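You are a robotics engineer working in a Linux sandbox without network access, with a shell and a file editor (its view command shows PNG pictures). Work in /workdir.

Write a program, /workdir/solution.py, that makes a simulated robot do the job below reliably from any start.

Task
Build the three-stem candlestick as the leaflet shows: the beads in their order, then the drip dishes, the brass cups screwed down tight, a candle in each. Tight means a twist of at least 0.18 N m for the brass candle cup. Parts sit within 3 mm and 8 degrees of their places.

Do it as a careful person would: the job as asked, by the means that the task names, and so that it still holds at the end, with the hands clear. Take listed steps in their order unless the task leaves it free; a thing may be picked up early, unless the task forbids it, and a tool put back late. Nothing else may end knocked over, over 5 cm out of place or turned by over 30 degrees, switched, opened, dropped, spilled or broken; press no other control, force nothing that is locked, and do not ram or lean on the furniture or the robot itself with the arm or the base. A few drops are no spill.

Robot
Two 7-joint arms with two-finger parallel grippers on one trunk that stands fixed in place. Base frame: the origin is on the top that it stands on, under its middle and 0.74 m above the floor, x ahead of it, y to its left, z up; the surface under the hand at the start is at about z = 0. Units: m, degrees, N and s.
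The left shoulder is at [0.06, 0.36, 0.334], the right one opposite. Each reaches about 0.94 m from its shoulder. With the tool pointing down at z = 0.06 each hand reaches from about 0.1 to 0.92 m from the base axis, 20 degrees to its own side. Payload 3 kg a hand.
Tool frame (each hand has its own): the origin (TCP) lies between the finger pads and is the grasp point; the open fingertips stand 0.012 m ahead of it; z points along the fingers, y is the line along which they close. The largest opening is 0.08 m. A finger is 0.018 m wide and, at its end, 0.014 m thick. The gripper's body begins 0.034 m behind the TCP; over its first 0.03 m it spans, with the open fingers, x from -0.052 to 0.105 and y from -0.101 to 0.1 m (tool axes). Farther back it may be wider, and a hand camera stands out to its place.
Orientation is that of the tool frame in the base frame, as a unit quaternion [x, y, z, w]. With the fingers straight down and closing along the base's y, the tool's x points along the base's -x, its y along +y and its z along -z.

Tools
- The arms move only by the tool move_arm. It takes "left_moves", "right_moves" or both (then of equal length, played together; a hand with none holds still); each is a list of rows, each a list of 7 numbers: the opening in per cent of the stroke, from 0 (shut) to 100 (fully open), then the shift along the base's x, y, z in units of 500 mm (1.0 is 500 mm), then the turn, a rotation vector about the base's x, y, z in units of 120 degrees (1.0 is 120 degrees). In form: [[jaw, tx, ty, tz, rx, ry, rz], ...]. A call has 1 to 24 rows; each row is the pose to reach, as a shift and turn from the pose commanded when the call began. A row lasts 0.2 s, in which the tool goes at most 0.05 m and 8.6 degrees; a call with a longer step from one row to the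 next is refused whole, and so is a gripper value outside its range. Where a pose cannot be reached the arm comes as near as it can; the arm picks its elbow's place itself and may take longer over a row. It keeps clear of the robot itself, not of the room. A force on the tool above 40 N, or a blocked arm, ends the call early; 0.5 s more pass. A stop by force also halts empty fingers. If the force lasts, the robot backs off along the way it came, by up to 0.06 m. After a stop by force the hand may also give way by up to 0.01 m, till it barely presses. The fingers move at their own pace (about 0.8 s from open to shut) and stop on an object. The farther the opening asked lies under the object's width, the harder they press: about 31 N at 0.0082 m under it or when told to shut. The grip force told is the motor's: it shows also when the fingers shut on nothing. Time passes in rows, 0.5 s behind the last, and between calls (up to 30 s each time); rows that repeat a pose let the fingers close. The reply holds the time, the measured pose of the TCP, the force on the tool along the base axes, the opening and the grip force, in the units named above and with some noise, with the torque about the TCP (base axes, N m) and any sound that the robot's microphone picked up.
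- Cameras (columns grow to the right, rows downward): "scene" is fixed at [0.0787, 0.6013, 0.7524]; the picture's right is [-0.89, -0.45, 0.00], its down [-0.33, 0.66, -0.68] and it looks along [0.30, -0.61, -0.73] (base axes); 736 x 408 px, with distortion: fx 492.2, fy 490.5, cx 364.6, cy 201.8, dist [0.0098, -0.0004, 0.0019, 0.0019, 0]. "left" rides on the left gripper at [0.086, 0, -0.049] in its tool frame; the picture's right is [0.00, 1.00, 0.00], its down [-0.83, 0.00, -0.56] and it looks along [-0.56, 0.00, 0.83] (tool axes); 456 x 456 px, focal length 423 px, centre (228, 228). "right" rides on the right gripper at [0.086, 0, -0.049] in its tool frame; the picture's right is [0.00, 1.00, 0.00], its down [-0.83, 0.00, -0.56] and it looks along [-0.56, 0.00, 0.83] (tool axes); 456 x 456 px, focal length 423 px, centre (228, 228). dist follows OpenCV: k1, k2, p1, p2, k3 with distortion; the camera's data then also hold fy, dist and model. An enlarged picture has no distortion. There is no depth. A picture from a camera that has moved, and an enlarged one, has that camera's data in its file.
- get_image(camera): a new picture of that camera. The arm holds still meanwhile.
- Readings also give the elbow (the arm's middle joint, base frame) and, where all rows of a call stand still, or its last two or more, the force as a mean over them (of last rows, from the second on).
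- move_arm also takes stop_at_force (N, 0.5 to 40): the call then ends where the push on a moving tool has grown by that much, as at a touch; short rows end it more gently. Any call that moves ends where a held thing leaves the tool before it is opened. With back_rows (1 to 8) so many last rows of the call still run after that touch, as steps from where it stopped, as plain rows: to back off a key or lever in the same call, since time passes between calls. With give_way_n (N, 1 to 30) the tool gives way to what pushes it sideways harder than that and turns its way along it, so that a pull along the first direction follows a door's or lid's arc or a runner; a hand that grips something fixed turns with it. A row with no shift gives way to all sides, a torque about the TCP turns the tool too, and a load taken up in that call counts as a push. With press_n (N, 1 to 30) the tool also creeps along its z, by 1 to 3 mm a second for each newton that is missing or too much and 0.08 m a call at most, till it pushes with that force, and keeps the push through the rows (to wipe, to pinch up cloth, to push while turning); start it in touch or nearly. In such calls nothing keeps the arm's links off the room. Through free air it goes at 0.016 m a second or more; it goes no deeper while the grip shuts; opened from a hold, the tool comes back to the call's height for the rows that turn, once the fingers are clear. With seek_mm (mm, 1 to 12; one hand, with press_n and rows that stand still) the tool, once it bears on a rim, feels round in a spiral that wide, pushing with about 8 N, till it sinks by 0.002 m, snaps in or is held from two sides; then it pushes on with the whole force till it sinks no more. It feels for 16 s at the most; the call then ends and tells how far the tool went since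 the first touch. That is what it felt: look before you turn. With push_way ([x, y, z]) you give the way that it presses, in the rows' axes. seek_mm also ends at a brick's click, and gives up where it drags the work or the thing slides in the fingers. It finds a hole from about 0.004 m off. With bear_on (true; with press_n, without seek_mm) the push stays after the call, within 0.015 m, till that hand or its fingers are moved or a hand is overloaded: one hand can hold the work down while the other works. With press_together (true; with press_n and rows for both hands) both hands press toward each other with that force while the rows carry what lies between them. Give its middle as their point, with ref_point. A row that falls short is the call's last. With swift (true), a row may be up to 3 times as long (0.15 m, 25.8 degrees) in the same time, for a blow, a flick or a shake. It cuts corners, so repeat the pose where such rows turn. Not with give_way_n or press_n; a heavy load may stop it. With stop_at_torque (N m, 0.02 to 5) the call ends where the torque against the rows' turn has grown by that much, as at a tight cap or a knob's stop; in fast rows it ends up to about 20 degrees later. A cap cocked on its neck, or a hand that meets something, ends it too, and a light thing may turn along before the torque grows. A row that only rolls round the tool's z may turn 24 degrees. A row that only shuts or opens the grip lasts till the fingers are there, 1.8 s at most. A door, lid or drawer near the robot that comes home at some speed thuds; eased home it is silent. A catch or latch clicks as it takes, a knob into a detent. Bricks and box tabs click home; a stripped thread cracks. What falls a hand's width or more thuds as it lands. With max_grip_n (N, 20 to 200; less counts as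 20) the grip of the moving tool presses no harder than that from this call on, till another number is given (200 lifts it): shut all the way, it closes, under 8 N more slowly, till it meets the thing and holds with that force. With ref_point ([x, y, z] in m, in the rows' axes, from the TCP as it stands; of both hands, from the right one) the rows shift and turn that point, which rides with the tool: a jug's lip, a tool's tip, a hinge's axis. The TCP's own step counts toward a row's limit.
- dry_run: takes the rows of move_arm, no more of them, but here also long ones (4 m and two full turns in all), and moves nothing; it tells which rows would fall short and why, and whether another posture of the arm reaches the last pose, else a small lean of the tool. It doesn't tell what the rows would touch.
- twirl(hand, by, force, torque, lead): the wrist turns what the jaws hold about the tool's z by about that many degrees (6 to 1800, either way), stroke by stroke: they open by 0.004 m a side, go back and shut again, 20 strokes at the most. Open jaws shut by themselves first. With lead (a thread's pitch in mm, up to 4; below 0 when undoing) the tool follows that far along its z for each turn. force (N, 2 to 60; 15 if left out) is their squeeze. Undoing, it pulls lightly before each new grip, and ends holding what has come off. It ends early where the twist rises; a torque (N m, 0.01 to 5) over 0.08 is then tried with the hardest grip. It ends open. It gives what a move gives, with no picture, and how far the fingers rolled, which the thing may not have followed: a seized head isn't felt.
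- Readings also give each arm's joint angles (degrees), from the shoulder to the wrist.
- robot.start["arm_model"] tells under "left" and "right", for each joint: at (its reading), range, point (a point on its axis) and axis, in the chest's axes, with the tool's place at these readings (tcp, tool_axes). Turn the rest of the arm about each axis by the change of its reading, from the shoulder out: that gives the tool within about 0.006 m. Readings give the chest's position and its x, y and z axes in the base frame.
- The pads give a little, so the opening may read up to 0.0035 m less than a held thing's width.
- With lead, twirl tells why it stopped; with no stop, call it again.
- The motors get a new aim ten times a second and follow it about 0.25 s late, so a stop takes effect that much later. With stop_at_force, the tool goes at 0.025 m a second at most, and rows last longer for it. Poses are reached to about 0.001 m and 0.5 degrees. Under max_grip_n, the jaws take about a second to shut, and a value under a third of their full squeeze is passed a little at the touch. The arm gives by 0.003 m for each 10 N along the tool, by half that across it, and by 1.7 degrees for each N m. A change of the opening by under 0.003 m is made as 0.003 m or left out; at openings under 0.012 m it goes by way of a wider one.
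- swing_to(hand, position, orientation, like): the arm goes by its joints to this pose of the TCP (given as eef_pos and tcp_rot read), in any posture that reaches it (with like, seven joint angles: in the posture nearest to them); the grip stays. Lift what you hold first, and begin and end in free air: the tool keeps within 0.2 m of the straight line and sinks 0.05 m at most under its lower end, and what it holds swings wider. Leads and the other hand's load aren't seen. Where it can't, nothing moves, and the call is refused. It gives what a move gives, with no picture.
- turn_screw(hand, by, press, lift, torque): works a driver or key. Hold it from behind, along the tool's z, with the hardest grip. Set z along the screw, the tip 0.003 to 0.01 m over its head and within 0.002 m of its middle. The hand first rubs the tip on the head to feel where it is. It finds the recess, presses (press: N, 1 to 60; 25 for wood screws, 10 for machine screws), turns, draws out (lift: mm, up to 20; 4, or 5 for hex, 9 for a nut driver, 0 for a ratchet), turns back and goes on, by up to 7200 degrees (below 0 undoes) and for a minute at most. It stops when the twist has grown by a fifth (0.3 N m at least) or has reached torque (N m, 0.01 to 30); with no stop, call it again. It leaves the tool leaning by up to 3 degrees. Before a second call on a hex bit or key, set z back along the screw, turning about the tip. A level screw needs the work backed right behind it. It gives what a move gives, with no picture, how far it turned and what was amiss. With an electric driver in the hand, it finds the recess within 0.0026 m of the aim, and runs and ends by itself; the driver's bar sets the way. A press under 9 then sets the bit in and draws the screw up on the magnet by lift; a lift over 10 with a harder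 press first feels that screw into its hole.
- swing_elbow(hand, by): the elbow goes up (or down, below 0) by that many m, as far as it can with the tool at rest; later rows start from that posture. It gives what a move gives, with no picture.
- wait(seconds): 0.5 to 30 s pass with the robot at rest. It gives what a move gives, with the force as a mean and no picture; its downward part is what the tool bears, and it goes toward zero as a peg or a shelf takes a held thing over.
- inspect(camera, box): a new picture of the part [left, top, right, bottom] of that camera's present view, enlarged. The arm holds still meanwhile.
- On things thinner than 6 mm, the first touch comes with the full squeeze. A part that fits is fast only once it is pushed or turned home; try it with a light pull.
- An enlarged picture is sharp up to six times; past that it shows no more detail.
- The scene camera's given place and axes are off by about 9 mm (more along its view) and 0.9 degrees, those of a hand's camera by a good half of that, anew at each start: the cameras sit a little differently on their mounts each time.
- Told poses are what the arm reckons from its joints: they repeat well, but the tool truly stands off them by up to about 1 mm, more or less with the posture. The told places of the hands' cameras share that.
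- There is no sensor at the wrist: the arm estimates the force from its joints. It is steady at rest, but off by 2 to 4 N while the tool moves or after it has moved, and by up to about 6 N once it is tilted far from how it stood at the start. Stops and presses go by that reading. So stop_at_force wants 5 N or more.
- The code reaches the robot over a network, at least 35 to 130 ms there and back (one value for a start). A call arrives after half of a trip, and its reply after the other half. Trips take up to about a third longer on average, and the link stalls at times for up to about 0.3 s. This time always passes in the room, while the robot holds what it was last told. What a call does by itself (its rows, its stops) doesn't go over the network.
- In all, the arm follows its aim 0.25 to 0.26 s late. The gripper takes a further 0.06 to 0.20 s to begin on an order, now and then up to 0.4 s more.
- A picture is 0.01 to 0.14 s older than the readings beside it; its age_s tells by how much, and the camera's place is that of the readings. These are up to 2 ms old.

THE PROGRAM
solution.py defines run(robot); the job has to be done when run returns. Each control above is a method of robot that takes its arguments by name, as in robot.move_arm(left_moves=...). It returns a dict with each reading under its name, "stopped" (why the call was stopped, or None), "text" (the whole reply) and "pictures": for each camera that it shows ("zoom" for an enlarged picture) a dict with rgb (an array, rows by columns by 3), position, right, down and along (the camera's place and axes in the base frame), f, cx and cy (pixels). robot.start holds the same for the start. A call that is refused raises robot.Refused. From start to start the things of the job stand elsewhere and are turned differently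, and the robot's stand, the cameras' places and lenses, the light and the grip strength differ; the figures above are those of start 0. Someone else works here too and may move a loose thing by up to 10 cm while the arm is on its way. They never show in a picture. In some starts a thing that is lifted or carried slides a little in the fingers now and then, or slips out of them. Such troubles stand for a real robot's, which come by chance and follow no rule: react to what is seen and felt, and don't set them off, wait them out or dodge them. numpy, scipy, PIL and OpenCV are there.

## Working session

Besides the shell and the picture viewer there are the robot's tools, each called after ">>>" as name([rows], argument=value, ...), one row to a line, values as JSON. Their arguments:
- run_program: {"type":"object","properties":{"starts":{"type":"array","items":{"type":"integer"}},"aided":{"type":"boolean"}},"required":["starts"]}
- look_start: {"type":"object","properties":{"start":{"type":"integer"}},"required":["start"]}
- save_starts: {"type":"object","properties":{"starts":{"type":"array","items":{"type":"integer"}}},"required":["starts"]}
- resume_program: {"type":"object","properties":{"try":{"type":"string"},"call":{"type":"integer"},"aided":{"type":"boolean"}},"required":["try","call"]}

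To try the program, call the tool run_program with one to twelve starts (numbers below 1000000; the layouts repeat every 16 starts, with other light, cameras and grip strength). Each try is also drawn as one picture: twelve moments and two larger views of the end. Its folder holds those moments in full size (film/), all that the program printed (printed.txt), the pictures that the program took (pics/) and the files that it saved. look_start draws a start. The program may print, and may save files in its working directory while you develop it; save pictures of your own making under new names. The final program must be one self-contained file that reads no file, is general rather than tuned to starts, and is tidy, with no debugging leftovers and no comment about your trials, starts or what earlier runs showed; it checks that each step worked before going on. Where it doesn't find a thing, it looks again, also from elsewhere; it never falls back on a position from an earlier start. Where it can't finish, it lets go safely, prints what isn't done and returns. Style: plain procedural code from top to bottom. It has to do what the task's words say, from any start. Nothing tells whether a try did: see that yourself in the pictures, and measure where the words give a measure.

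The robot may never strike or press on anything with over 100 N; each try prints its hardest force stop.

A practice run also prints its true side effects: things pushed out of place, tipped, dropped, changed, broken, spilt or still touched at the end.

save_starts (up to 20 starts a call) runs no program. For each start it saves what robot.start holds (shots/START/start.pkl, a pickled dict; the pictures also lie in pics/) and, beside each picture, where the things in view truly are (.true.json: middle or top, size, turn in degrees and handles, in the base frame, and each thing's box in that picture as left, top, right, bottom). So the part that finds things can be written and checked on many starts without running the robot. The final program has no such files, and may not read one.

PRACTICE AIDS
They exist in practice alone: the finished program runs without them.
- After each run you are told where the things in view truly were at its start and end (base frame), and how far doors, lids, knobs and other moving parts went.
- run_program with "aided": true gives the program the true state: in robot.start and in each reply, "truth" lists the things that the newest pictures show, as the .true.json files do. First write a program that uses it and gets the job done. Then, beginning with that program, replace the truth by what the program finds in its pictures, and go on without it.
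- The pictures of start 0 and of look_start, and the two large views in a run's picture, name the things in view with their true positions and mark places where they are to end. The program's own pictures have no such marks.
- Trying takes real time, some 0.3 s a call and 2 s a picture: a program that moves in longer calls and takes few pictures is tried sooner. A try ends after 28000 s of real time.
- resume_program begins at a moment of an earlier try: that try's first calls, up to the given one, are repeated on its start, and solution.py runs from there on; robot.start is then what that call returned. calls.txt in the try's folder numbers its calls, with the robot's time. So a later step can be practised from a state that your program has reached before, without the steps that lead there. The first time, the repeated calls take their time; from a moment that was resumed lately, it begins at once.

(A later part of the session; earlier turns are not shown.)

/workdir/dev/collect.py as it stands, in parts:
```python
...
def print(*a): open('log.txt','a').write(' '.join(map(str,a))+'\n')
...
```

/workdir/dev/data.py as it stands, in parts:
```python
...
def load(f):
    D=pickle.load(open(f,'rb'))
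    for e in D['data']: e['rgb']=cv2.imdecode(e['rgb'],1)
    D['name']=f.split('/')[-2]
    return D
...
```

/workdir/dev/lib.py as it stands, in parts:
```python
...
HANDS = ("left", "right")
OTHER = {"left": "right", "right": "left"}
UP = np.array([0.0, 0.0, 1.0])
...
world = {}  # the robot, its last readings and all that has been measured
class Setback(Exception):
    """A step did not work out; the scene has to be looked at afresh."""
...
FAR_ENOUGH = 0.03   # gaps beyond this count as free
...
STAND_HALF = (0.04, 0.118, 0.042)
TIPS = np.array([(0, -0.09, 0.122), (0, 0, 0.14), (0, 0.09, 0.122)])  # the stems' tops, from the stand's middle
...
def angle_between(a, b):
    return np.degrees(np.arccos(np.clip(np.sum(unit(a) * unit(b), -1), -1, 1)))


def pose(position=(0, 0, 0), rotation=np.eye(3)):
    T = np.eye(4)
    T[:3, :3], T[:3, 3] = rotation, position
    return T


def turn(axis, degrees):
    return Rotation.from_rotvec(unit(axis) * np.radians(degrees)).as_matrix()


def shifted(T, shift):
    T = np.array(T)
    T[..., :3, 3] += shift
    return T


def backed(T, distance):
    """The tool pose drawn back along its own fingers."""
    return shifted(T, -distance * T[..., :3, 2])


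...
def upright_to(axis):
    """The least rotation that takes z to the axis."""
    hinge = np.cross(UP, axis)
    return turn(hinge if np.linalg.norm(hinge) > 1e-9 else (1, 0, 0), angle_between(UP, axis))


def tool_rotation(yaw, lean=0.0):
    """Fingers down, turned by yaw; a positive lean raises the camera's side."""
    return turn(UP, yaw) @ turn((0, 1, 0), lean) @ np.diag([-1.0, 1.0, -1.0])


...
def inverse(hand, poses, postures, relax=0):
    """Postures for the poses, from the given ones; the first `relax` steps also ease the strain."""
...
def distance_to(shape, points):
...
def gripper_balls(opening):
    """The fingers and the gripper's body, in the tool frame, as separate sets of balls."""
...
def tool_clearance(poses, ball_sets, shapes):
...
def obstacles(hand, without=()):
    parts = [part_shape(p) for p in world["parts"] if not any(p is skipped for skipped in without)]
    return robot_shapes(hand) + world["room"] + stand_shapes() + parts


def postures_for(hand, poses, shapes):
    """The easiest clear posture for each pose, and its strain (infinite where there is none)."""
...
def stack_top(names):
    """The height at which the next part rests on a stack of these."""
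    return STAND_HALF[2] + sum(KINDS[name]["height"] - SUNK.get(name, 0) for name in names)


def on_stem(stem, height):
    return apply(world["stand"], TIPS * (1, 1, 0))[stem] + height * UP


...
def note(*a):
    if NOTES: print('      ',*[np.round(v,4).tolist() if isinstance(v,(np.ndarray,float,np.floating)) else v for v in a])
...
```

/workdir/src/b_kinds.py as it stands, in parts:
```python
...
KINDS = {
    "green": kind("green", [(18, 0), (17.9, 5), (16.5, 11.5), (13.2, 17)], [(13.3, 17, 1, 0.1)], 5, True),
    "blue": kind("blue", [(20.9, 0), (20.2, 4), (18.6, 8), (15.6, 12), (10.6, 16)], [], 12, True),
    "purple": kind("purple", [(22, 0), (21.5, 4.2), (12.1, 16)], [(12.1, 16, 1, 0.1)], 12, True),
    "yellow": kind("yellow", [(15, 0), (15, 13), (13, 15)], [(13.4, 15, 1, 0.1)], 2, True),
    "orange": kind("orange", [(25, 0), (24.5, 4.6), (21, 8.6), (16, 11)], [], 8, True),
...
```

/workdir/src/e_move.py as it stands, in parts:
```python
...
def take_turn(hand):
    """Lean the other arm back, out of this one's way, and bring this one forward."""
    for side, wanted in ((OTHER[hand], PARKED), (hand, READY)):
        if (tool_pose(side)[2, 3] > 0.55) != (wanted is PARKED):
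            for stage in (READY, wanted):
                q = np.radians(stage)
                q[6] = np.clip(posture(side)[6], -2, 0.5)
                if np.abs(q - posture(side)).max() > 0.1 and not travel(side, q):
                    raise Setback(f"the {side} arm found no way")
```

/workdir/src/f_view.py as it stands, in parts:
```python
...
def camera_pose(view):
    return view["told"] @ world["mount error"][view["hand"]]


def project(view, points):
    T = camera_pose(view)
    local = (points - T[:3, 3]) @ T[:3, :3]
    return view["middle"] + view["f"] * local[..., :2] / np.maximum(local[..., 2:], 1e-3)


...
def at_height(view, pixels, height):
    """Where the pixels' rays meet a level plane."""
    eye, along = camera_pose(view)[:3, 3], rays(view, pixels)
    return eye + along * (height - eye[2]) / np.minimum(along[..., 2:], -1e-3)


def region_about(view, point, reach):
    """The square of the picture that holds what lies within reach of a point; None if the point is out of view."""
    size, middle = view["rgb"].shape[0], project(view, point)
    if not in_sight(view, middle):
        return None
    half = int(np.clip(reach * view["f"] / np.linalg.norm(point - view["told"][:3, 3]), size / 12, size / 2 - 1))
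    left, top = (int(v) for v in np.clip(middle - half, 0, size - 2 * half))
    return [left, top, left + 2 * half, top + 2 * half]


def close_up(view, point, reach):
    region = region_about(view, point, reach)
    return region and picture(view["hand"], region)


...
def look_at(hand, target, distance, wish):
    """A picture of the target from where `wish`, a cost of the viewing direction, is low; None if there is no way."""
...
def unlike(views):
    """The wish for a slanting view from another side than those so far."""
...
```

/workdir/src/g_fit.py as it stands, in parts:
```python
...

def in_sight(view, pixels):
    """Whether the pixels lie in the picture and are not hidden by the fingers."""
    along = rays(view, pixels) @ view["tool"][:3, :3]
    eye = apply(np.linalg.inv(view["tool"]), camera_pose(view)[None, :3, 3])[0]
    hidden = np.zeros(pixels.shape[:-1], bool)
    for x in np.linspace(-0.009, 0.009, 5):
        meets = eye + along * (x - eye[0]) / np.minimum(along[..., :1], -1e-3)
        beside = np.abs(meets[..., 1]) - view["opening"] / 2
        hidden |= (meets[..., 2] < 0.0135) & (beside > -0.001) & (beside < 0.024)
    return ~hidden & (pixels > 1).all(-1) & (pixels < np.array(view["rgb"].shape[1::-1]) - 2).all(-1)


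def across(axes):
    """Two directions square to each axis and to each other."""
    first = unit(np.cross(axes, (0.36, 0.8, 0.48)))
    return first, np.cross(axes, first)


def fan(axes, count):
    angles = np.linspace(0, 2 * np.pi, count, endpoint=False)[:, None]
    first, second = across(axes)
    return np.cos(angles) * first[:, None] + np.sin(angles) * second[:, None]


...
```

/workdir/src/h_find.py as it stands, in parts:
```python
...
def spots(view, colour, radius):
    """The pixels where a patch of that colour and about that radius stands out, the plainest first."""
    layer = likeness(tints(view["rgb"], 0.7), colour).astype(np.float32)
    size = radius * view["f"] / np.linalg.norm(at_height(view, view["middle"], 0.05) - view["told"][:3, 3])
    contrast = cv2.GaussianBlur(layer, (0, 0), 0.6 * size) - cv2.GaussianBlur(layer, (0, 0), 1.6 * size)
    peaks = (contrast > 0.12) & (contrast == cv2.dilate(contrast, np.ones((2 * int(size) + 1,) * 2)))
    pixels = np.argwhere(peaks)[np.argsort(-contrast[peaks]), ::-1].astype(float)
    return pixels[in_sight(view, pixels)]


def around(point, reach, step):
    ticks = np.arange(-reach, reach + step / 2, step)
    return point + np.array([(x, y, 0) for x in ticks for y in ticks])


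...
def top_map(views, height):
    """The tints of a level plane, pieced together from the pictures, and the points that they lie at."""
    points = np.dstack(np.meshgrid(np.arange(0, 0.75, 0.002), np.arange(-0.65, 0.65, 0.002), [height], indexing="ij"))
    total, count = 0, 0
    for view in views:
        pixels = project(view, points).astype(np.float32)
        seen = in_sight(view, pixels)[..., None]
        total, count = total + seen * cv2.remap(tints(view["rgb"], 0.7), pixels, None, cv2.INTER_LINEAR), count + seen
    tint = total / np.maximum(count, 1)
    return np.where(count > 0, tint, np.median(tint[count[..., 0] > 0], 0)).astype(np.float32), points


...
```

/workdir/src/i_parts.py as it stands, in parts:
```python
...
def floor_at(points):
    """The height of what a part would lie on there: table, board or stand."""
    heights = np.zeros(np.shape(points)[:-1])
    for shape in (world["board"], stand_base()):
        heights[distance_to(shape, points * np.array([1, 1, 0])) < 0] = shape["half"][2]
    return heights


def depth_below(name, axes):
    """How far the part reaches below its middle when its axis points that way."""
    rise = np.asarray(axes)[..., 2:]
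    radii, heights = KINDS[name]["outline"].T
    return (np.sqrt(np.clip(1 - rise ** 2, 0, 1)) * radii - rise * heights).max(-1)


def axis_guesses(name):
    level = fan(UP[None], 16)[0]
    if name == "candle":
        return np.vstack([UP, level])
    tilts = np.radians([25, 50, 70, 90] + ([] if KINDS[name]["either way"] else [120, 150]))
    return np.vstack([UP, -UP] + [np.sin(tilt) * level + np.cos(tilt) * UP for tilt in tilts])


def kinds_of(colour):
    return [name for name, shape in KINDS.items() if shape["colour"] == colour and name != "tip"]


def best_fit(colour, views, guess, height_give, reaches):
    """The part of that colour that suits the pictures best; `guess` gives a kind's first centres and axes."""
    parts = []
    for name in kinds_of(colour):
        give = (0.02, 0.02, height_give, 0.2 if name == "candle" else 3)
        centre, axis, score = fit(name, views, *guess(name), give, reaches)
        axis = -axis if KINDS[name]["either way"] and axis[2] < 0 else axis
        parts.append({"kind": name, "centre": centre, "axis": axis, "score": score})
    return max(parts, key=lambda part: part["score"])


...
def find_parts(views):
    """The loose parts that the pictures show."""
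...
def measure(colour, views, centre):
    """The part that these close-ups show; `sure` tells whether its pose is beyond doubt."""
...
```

```bash
cd /workdir && python - <<'E'
import re
s=open('src/g_fit.py').read()
a=s.index('def in_sight'); b=s.index('def across')
s=s[:a]+s[b:]
s=s.replace('in_sight(view, pixels)','in_sight(view, points)')
open('src/g_fit.py','w').write(s)
s=open('src/f_view.py').read()
s=s.replace('''def region_about(''','''def in_sight(view, points):
    """Whether the points lie in the picture and are not behind the fingers."""
    pixels = project(view, points)
    seen = (pixels > 1).all(-1) & (pixels < np.array(view["rgb"].shape[1::-1]) - 2).all(-1)
    eye, local = ((p - view["tool"][:3, 3]) @ view["tool"][:3, :3] for p in (camera_pose(view)[:3, 3], points))
    for x in np.linspace(-0.009, 0.009, 5):
        meets = eye + (local - eye) * (x - eye[0]) / np.minimum(local[..., :1] - eye[0], -1e-3)
        beside = np.abs(meets[..., 1]) - view["opening"] / 2
        seen &= (local[..., 0] > x - 0.004) | (meets[..., 2] > 0.0135) | (beside < -0.001) | (beside > 0.024)
    return seen


def region_about(''').replace('if not in_sight(view, middle):','if not in_sight(view, point):')
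open('src/f_view.py','w').write(s)
s=open('src/h_find.py').read()
s=s.replace('return pixels[in_sight(view, pixels)]','return pixels[in_sight(view, at_height(view, pixels, 0.05))]').replace('seen = in_sight(view, pixels)[..., None]','seen = in_sight(view, points)[..., None]')
open('src/h_find.py','w').write(s)
s=open('src/i_parts.py').read()
a=s.index('def axis_guesses'); b=s.index('def kinds_of')
s=s[:a]+'''def axis_guesses(name):
    """The ways in which such a part can come to rest."""
    level = fan(UP[None], 16)[0]
    tilts = np.radians(RESTING_TILTS.get(name, (25, 50, 70, 90)))
    ends = [UP, -UP] if name in ("cup", "dish") else [UP]
    return np.vstack(ends + [np.sin(tilt) * level + np.cos(tilt) * UP for tilt in tilts])


'''+s[b:]
s=s.replace('''0.2 if name == "candle" else 3)''','''0.2 if name in ("candle", "cup", "yellow") else 1.0)''')
s+='''

def facing(axis):
    """The wish for a view that shows one end of a lying part."""
    return lambda directions: 4 * np.clip(0.65 - np.abs(directions @ axis), 0, None)


def study(hand, part):
    """Measure a part from several sides; tell whether this hand's camera could see its place at all."""
    colour, views = KINDS[part["kind"]]["colour"], []
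    for count in range(4):
        fresh, end_on = unlike(views), facing(part["axis"] * (count > 0 and abs(part["axis"][2]) < 0.6))
        wide = look_at(hand, part["centre"], 0.21, lambda directions: fresh(directions) + end_on(directions))
        view = wide and close_up(wide, part["centre"], 0.06 if colour == "red" else 0.045)
        if not view or any(angle_between(view["told"][:3, 2], old["told"][:3, 2]) < 5 for old in views):
            break
        views.append(view)
        part.update(measure(colour, views, part["centre"]))
        note("study", hand, part["kind"], part["centre"], part["axis"], part["score"], part["sure"])
        if part["sure"] or (count > 0 and part["score"] < 0.05):
            break
    return bool(views)


def far_hand(point):
    """The hand that reaches a place best: the one from the other side."""
    return "left" if point[1] < 0 else "right"


def survey(hand, widely=False):
    """Pictures of the table from above."""
    places = [(0.38, 0), (0.4, -0.26), (0.15, -0.17), (0.15, 0.17), (0.4, 0.26)]
    if widely:
        places += [(0.3, 0.5), (0.55, 0.38), (0.27, 0.1), (0.05, 0.13), (0.05, -0.13), (0.27, -0.1), (0.55, -0.36), (0.3, -0.48)]
    views = [look_at(hand, np.array([*place, 0]), 0.53, from_above) for place in places]
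    return [view for view in views if view]


def note_parts(views):
    """Bring the list of loose parts up to date; those that have not moved keep what is known of them."""
    known, world["parts"] = world["parts"], []
    for part in find_parts(views):
        same = [old for old in known if old.get("sure") and KINDS[old["kind"]]["colour"] == KINDS[part["kind"]]["colour"]
                and np.linalg.norm((old["centre"] - part["centre"])[:2]) < 0.007]
        world["parts"].append(same[0] if same else part)


def study_new_parts():
    """Study what has only been seen from afar, with the other hand too where doubt remains; forget what isn't there."""
    first = world["working hand"]
    for hand, any_side in ((first, False), (OTHER[first], True), (first, True)):
        for part in sorted(world["parts"], key=lambda part: part["centre"][1]):
            if not part.get("sure") and hand not in part.setdefault("tried", []) and (any_side or far_hand(part["centre"]) == hand):
                take_turn(hand)
                part["tried"].append(hand)
                if study(hand, part) and part["score"] < 0.05:
                    forget(part)


def forget(part):
    world["parts"] = [other for other in world["parts"] if other is not part]
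'''
open('src/i_parts.py','w').write(s)
s=open('src/b_kinds.py').read()
s+='''RESTING_TILTS = {"candle": (90,), "cup": (75, 90, 105), "yellow": (75, 90), "dish": (20, 40, 65, 90, 130, 155)}
GRIP_ABOVE_MIDDLE = {"dish": 0.002, "cup": 0.006, "candle": 0.016}
'''
open('src/b_kinds.py','w').write(s)
s=open('src/e_move.py').read()
s=s.replace('''                    raise Setback(f"the {side} arm found no way")
''','''                    raise Setback(f"the {side} arm found no way")
    world["working hand"] = hand
''')
open('src/e_move.py','w').write(s)
E
cat > src/j_plan.py <<'E'


# ------------------------------------------------------------------ planning

APPROACH = 0.05     # the straight stretch before and after a grip
HOVER_GAP = 0.04    # between a held part and its stem while both are looked at


def open_width(name):
    return 2 * KINDS[name]["radius"] + 0.012


def grip_for(name, slant):
    """The part's pose in the tool frame, such that it is upright when the tool leans by `slant`."""
    rotation = turn((0, 1, 0), -slant) @ np.diag([-1.0, 1.0, -1.0])
    return pose(0.0045 * UP - GRIP_ABOVE_MIDDLE.get(name, 0) * rotation[:, 2], rotation)


def spun(centre, axis):
    return np.array([pose(centre, upright_to(axis) @ turn(UP, spin)) for spin in range(0, 360, 15)])


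def usable(hand, poses, part, extra_cost=0.0):
    """Those tool poses that the open hand can go to and leave, as (cost, pose, posture), the best first."""
    shapes = obstacles(hand, [part])
    floors = [shape for shape in shapes if shape is world["room"][0] or shape is world["board"]]
    things = [shape for shape in shapes if not any(shape is floor for floor in floors)]
    balls = gripper_balls(open_width(part["kind"]))
    keep = np.flatnonzero(poses[:, 2, 2] < -0.3)
    keep = keep[tool_clearance(poses[keep], balls, floors) > 0]
    gaps = np.full(len(keep), FAR_ENOUGH)
    for stage in (poses, *(way for d in (APPROACH / 2, APPROACH) for way in (backed(poses, d), shifted(poses, d * UP)))):
        gaps = np.minimum(gaps, tool_clearance(stage[keep], balls, things))
        keep, gaps = keep[gaps > -0.002], gaps[gaps > -0.002]
    costs = np.broadcast_to(extra_cost, len(poses))[keep] + 4 * np.clip(1 - gaps / 0.015, 0, None) ** 2
    keep, costs = keep[np.argsort(costs)[:72]], np.sort(costs)[:72]
    if len(keep) == 0:
        return []
    q, strains = postures_for(hand, poses[keep], shapes)
    for stage in (backed(poses[keep], APPROACH), shifted(poses[keep], APPROACH * UP)):
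        strains[~inverse(hand, stage, q)[1]] = np.inf
    costs += strains
    return [(costs[i], poses[keep[i]], q[i]) for i in np.argsort(costs) if np.isfinite(costs[i])]


def picks(hand, part, slant):
    axes = [part["axis"], -part["axis"]] if KINDS[part["kind"]]["either way"] else [part["axis"]]
    poses = np.concatenate([spun(part["centre"], axis) for axis in axes]) @ np.linalg.inv(grip_for(part["kind"], slant))
    askew = np.abs(poses[:, 2, 1])
    return usable(hand, poses[askew < 0.6], part, 3 * askew[askew < 0.6])


def release_height(name, stem, grip):
    """How high the part's middle is when it is let go: at its seat, or as low as the stem's tip lets the hand go."""
    seat = stack_top(world["stacks"][stem]) + KINDS[name]["height"] / 2
    return max(seat, TIPS[stem, 2] - 0.029 - grip[2, 3])


def mountings(hand, part, slant, stem):
    grip = grip_for(part["kind"], slant)
    poses = spun(on_stem(stem, release_height(part["kind"], stem, grip)), UP) @ np.linalg.inv(grip)
    options = usable(hand, poses, part)
    if part["kind"] == "cup":
        limit = world["arms"][hand]["range"][6, 1]
        options = [(cost + 2 * max(0, q[6] - limit + 3), T, q) for cost, T, q in options]
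    return sorted(options, key=lambda option: option[0])


def free_places(part, hands):
    """Roomy, level places within easy reach of one of these hands, with the room that each has."""
    grid = around(np.array([0.3, 0, 0]), 0.4, 0.02)
    grid = grid[(grid[:, 0] > 0.12) & (grid[:, 0] < 0.5)]
    floors = floor_at(grid[:, None] + (KINDS[part["kind"]]["radius"] + 0.018) * fan(UP[None], 8))
    spans = np.array([np.linalg.norm((grid - world["arms"][hand]["point"][0])[:, :2], axis=1) for hand in hands])
    level = (np.ptp(floors, axis=1) == 0) & (floors[:, 0] < STAND_HALF[2]) & ((spans > 0.33) & (spans < 0.78)).any(0)
    grid = grid[level] + floors[level, :1] * UP
    things = [shape for shape in obstacles(hands[0], [part]) if shape is not world["room"][0] and shape is not world["board"]]
    room = np.min([distance_to(shape, grid + 0.025 * UP) for shape in things], 0).clip(max=0.09)
    places = []
    for i in np.argsort(0.02 * np.abs(grid[:, 1]) - room):
        if room[i] > KINDS[part["kind"]]["radius"] + 0.015 and all(np.linalg.norm(grid[i] - p) > 0.055 for p, _ in places):
            places.append((grid[i], room[i]))
    return places[:14]


def set_downs(hand, part, grip, lean, places):
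    """The ways to bring the held part down on one of the places with the tool at that lean."""
    poses, costs = [], []
    for yaw in range(0, 360, 20):
        rotation = tool_rotation(yaw, lean)
        to_tool = depth_below(part["kind"], rotation @ grip[:3, 2]) * UP - rotation @ grip[:3, 3]
        poses += [pose(place + to_tool, rotation) for place, _ in places]
        costs += [20 * (0.09 - room) for _, room in places]
    return usable(hand, np.array(poses), part, costs) if places else []


def cheapest(part, slants, goals):
    """The best plan to take the part at one of the slants and bring it to one of `goals(hand, slant)`."""
    best = None
    for hand in (world["working hand"], OTHER[world["working hand"]]):
        change = 0.0 if hand == world["working hand"] else 0.7
        for slant in slants:
            starts = picks(hand, part, slant)
            if starts and (best is None or change + starts[0][0] < best["cost"]):
                ends = goals(hand, slant)
                if ends and (best is None or change + starts[0][0] + ends[0][0] < best["cost"]):
                    best = {"cost": change + starts[0][0] + ends[0][0], "hand": hand, "slant": slant, "picks": starts, "goals": ends}
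    return best


def plan_mounting(part, stem):
    slants = (0, 20, -20, 40, 55, -45, 70) if part["kind"] == "candle" else (0,)
    return cheapest(part, slants, lambda hand, slant: [(cost + abs(slant) / 15, T, q) for cost, T, q in mountings(hand, part, slant, stem)])


def plan_standing(part, places):
    """Set the part down upright, or so nearly so that it drops flat by itself."""
    most = {"dish": 86, "candle": 0}.get(part["kind"], 15)

    def goals(hand, slant):
        for lean in sorted(range(-40, 65, 5), key=lambda lean: abs(lean - slant)):
            options = set_downs(hand, part, grip_for(part["kind"], slant), lean, places) if abs(lean - slant) <= most else []
            if options:
                return [(cost + abs(lean - slant) / 8, T, q) for cost, T, q in options]
        return []

    return cheapest(part, range(-40 - most // 5 * 5, 65 + most, 5), goals)


def plan_laying(part, places):
    """Lay the part on its side where there is room to stand it up from."""
    def goals(hand, slant):
        grip = grip_for(part["kind"], slant)
        return set_downs(hand, part, grip, slant - 90 * np.sign(slant), places)

    plan = cheapest(part, [side * slant for slant in (60, 75, 90, 105, 120, 135, 145, 150) for side in (1, -1)], goals)
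    for i, (_, T, _) in enumerate(plan["goals"][:12] if plan and part["sure"] else []):
        laid = T @ grip_for(part["kind"], plan["slant"])
        before = dict(part)
        part.update(centre=laid[:3, 3], axis=laid[:3, 2])
        can_stand = any(picks(hand, part, slant) for hand in HANDS for slant in (60, -42))
        part.update(before)
        if can_stand:
            return {**plan, "goals": plan["goals"][i:]}
    return plan


def plan_for(part, stem):
    """What to do next with the part: mount it if that can be done, else stand it up, else lay it somewhere better."""
    mounting = part["sure"] and plan_mounting(part, stem)
    if mounting and mounting["cost"] < 6:
        return {**mounting, "stem": stem}
    places = free_places(part, [hand for hand in HANDS if mountings(hand, part, 0, stem)] or HANDS)
    standing = (part["sure"] or part["axis"][2] > 0.9) and plan_standing(part, places)
    if mounting and (not standing or mounting["cost"] < standing["cost"] + 2):
        return {**mounting, "stem": stem}
    if standing and standing["cost"] < 9:
        return standing
    plans = [plan for plan in (standing, plan_laying(part, places)) if plan]
    return min(plans, key=lambda plan: plan["cost"] + 4 * (plan is not standing), default=None)
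E
python - <<'E'
import pickle,numpy as np
S=pickle.load(open('/workdir/shots/0/start.pkl','rb')); print(S['arm_model']['left']['range'],S['arm_model']['left']['axis'],S['left_joint angles'])
E
```

```text
[[-164.0, 164.0], [-99.0, 99.0], [-164.0, 164.0], [6.0, 174.0], [-164.0, 164.0], [-33.0, 179.0], [-209.0, 119.0]] [[0.0, 0.0, -1.0], [0.1159, 0.9933, 0.0], [0.4978, -0.0581, -0.8654], [0.1391, 0.9902, 0.0136], [-0.8778, 0.1169, 0.4646], [0.1314, 0.9913, -0.0012], [0.002, 0.0009, 1.0]] [6.7, -30.1, 1.6, 147.8, 1.0, 62.4, 7.8]
```

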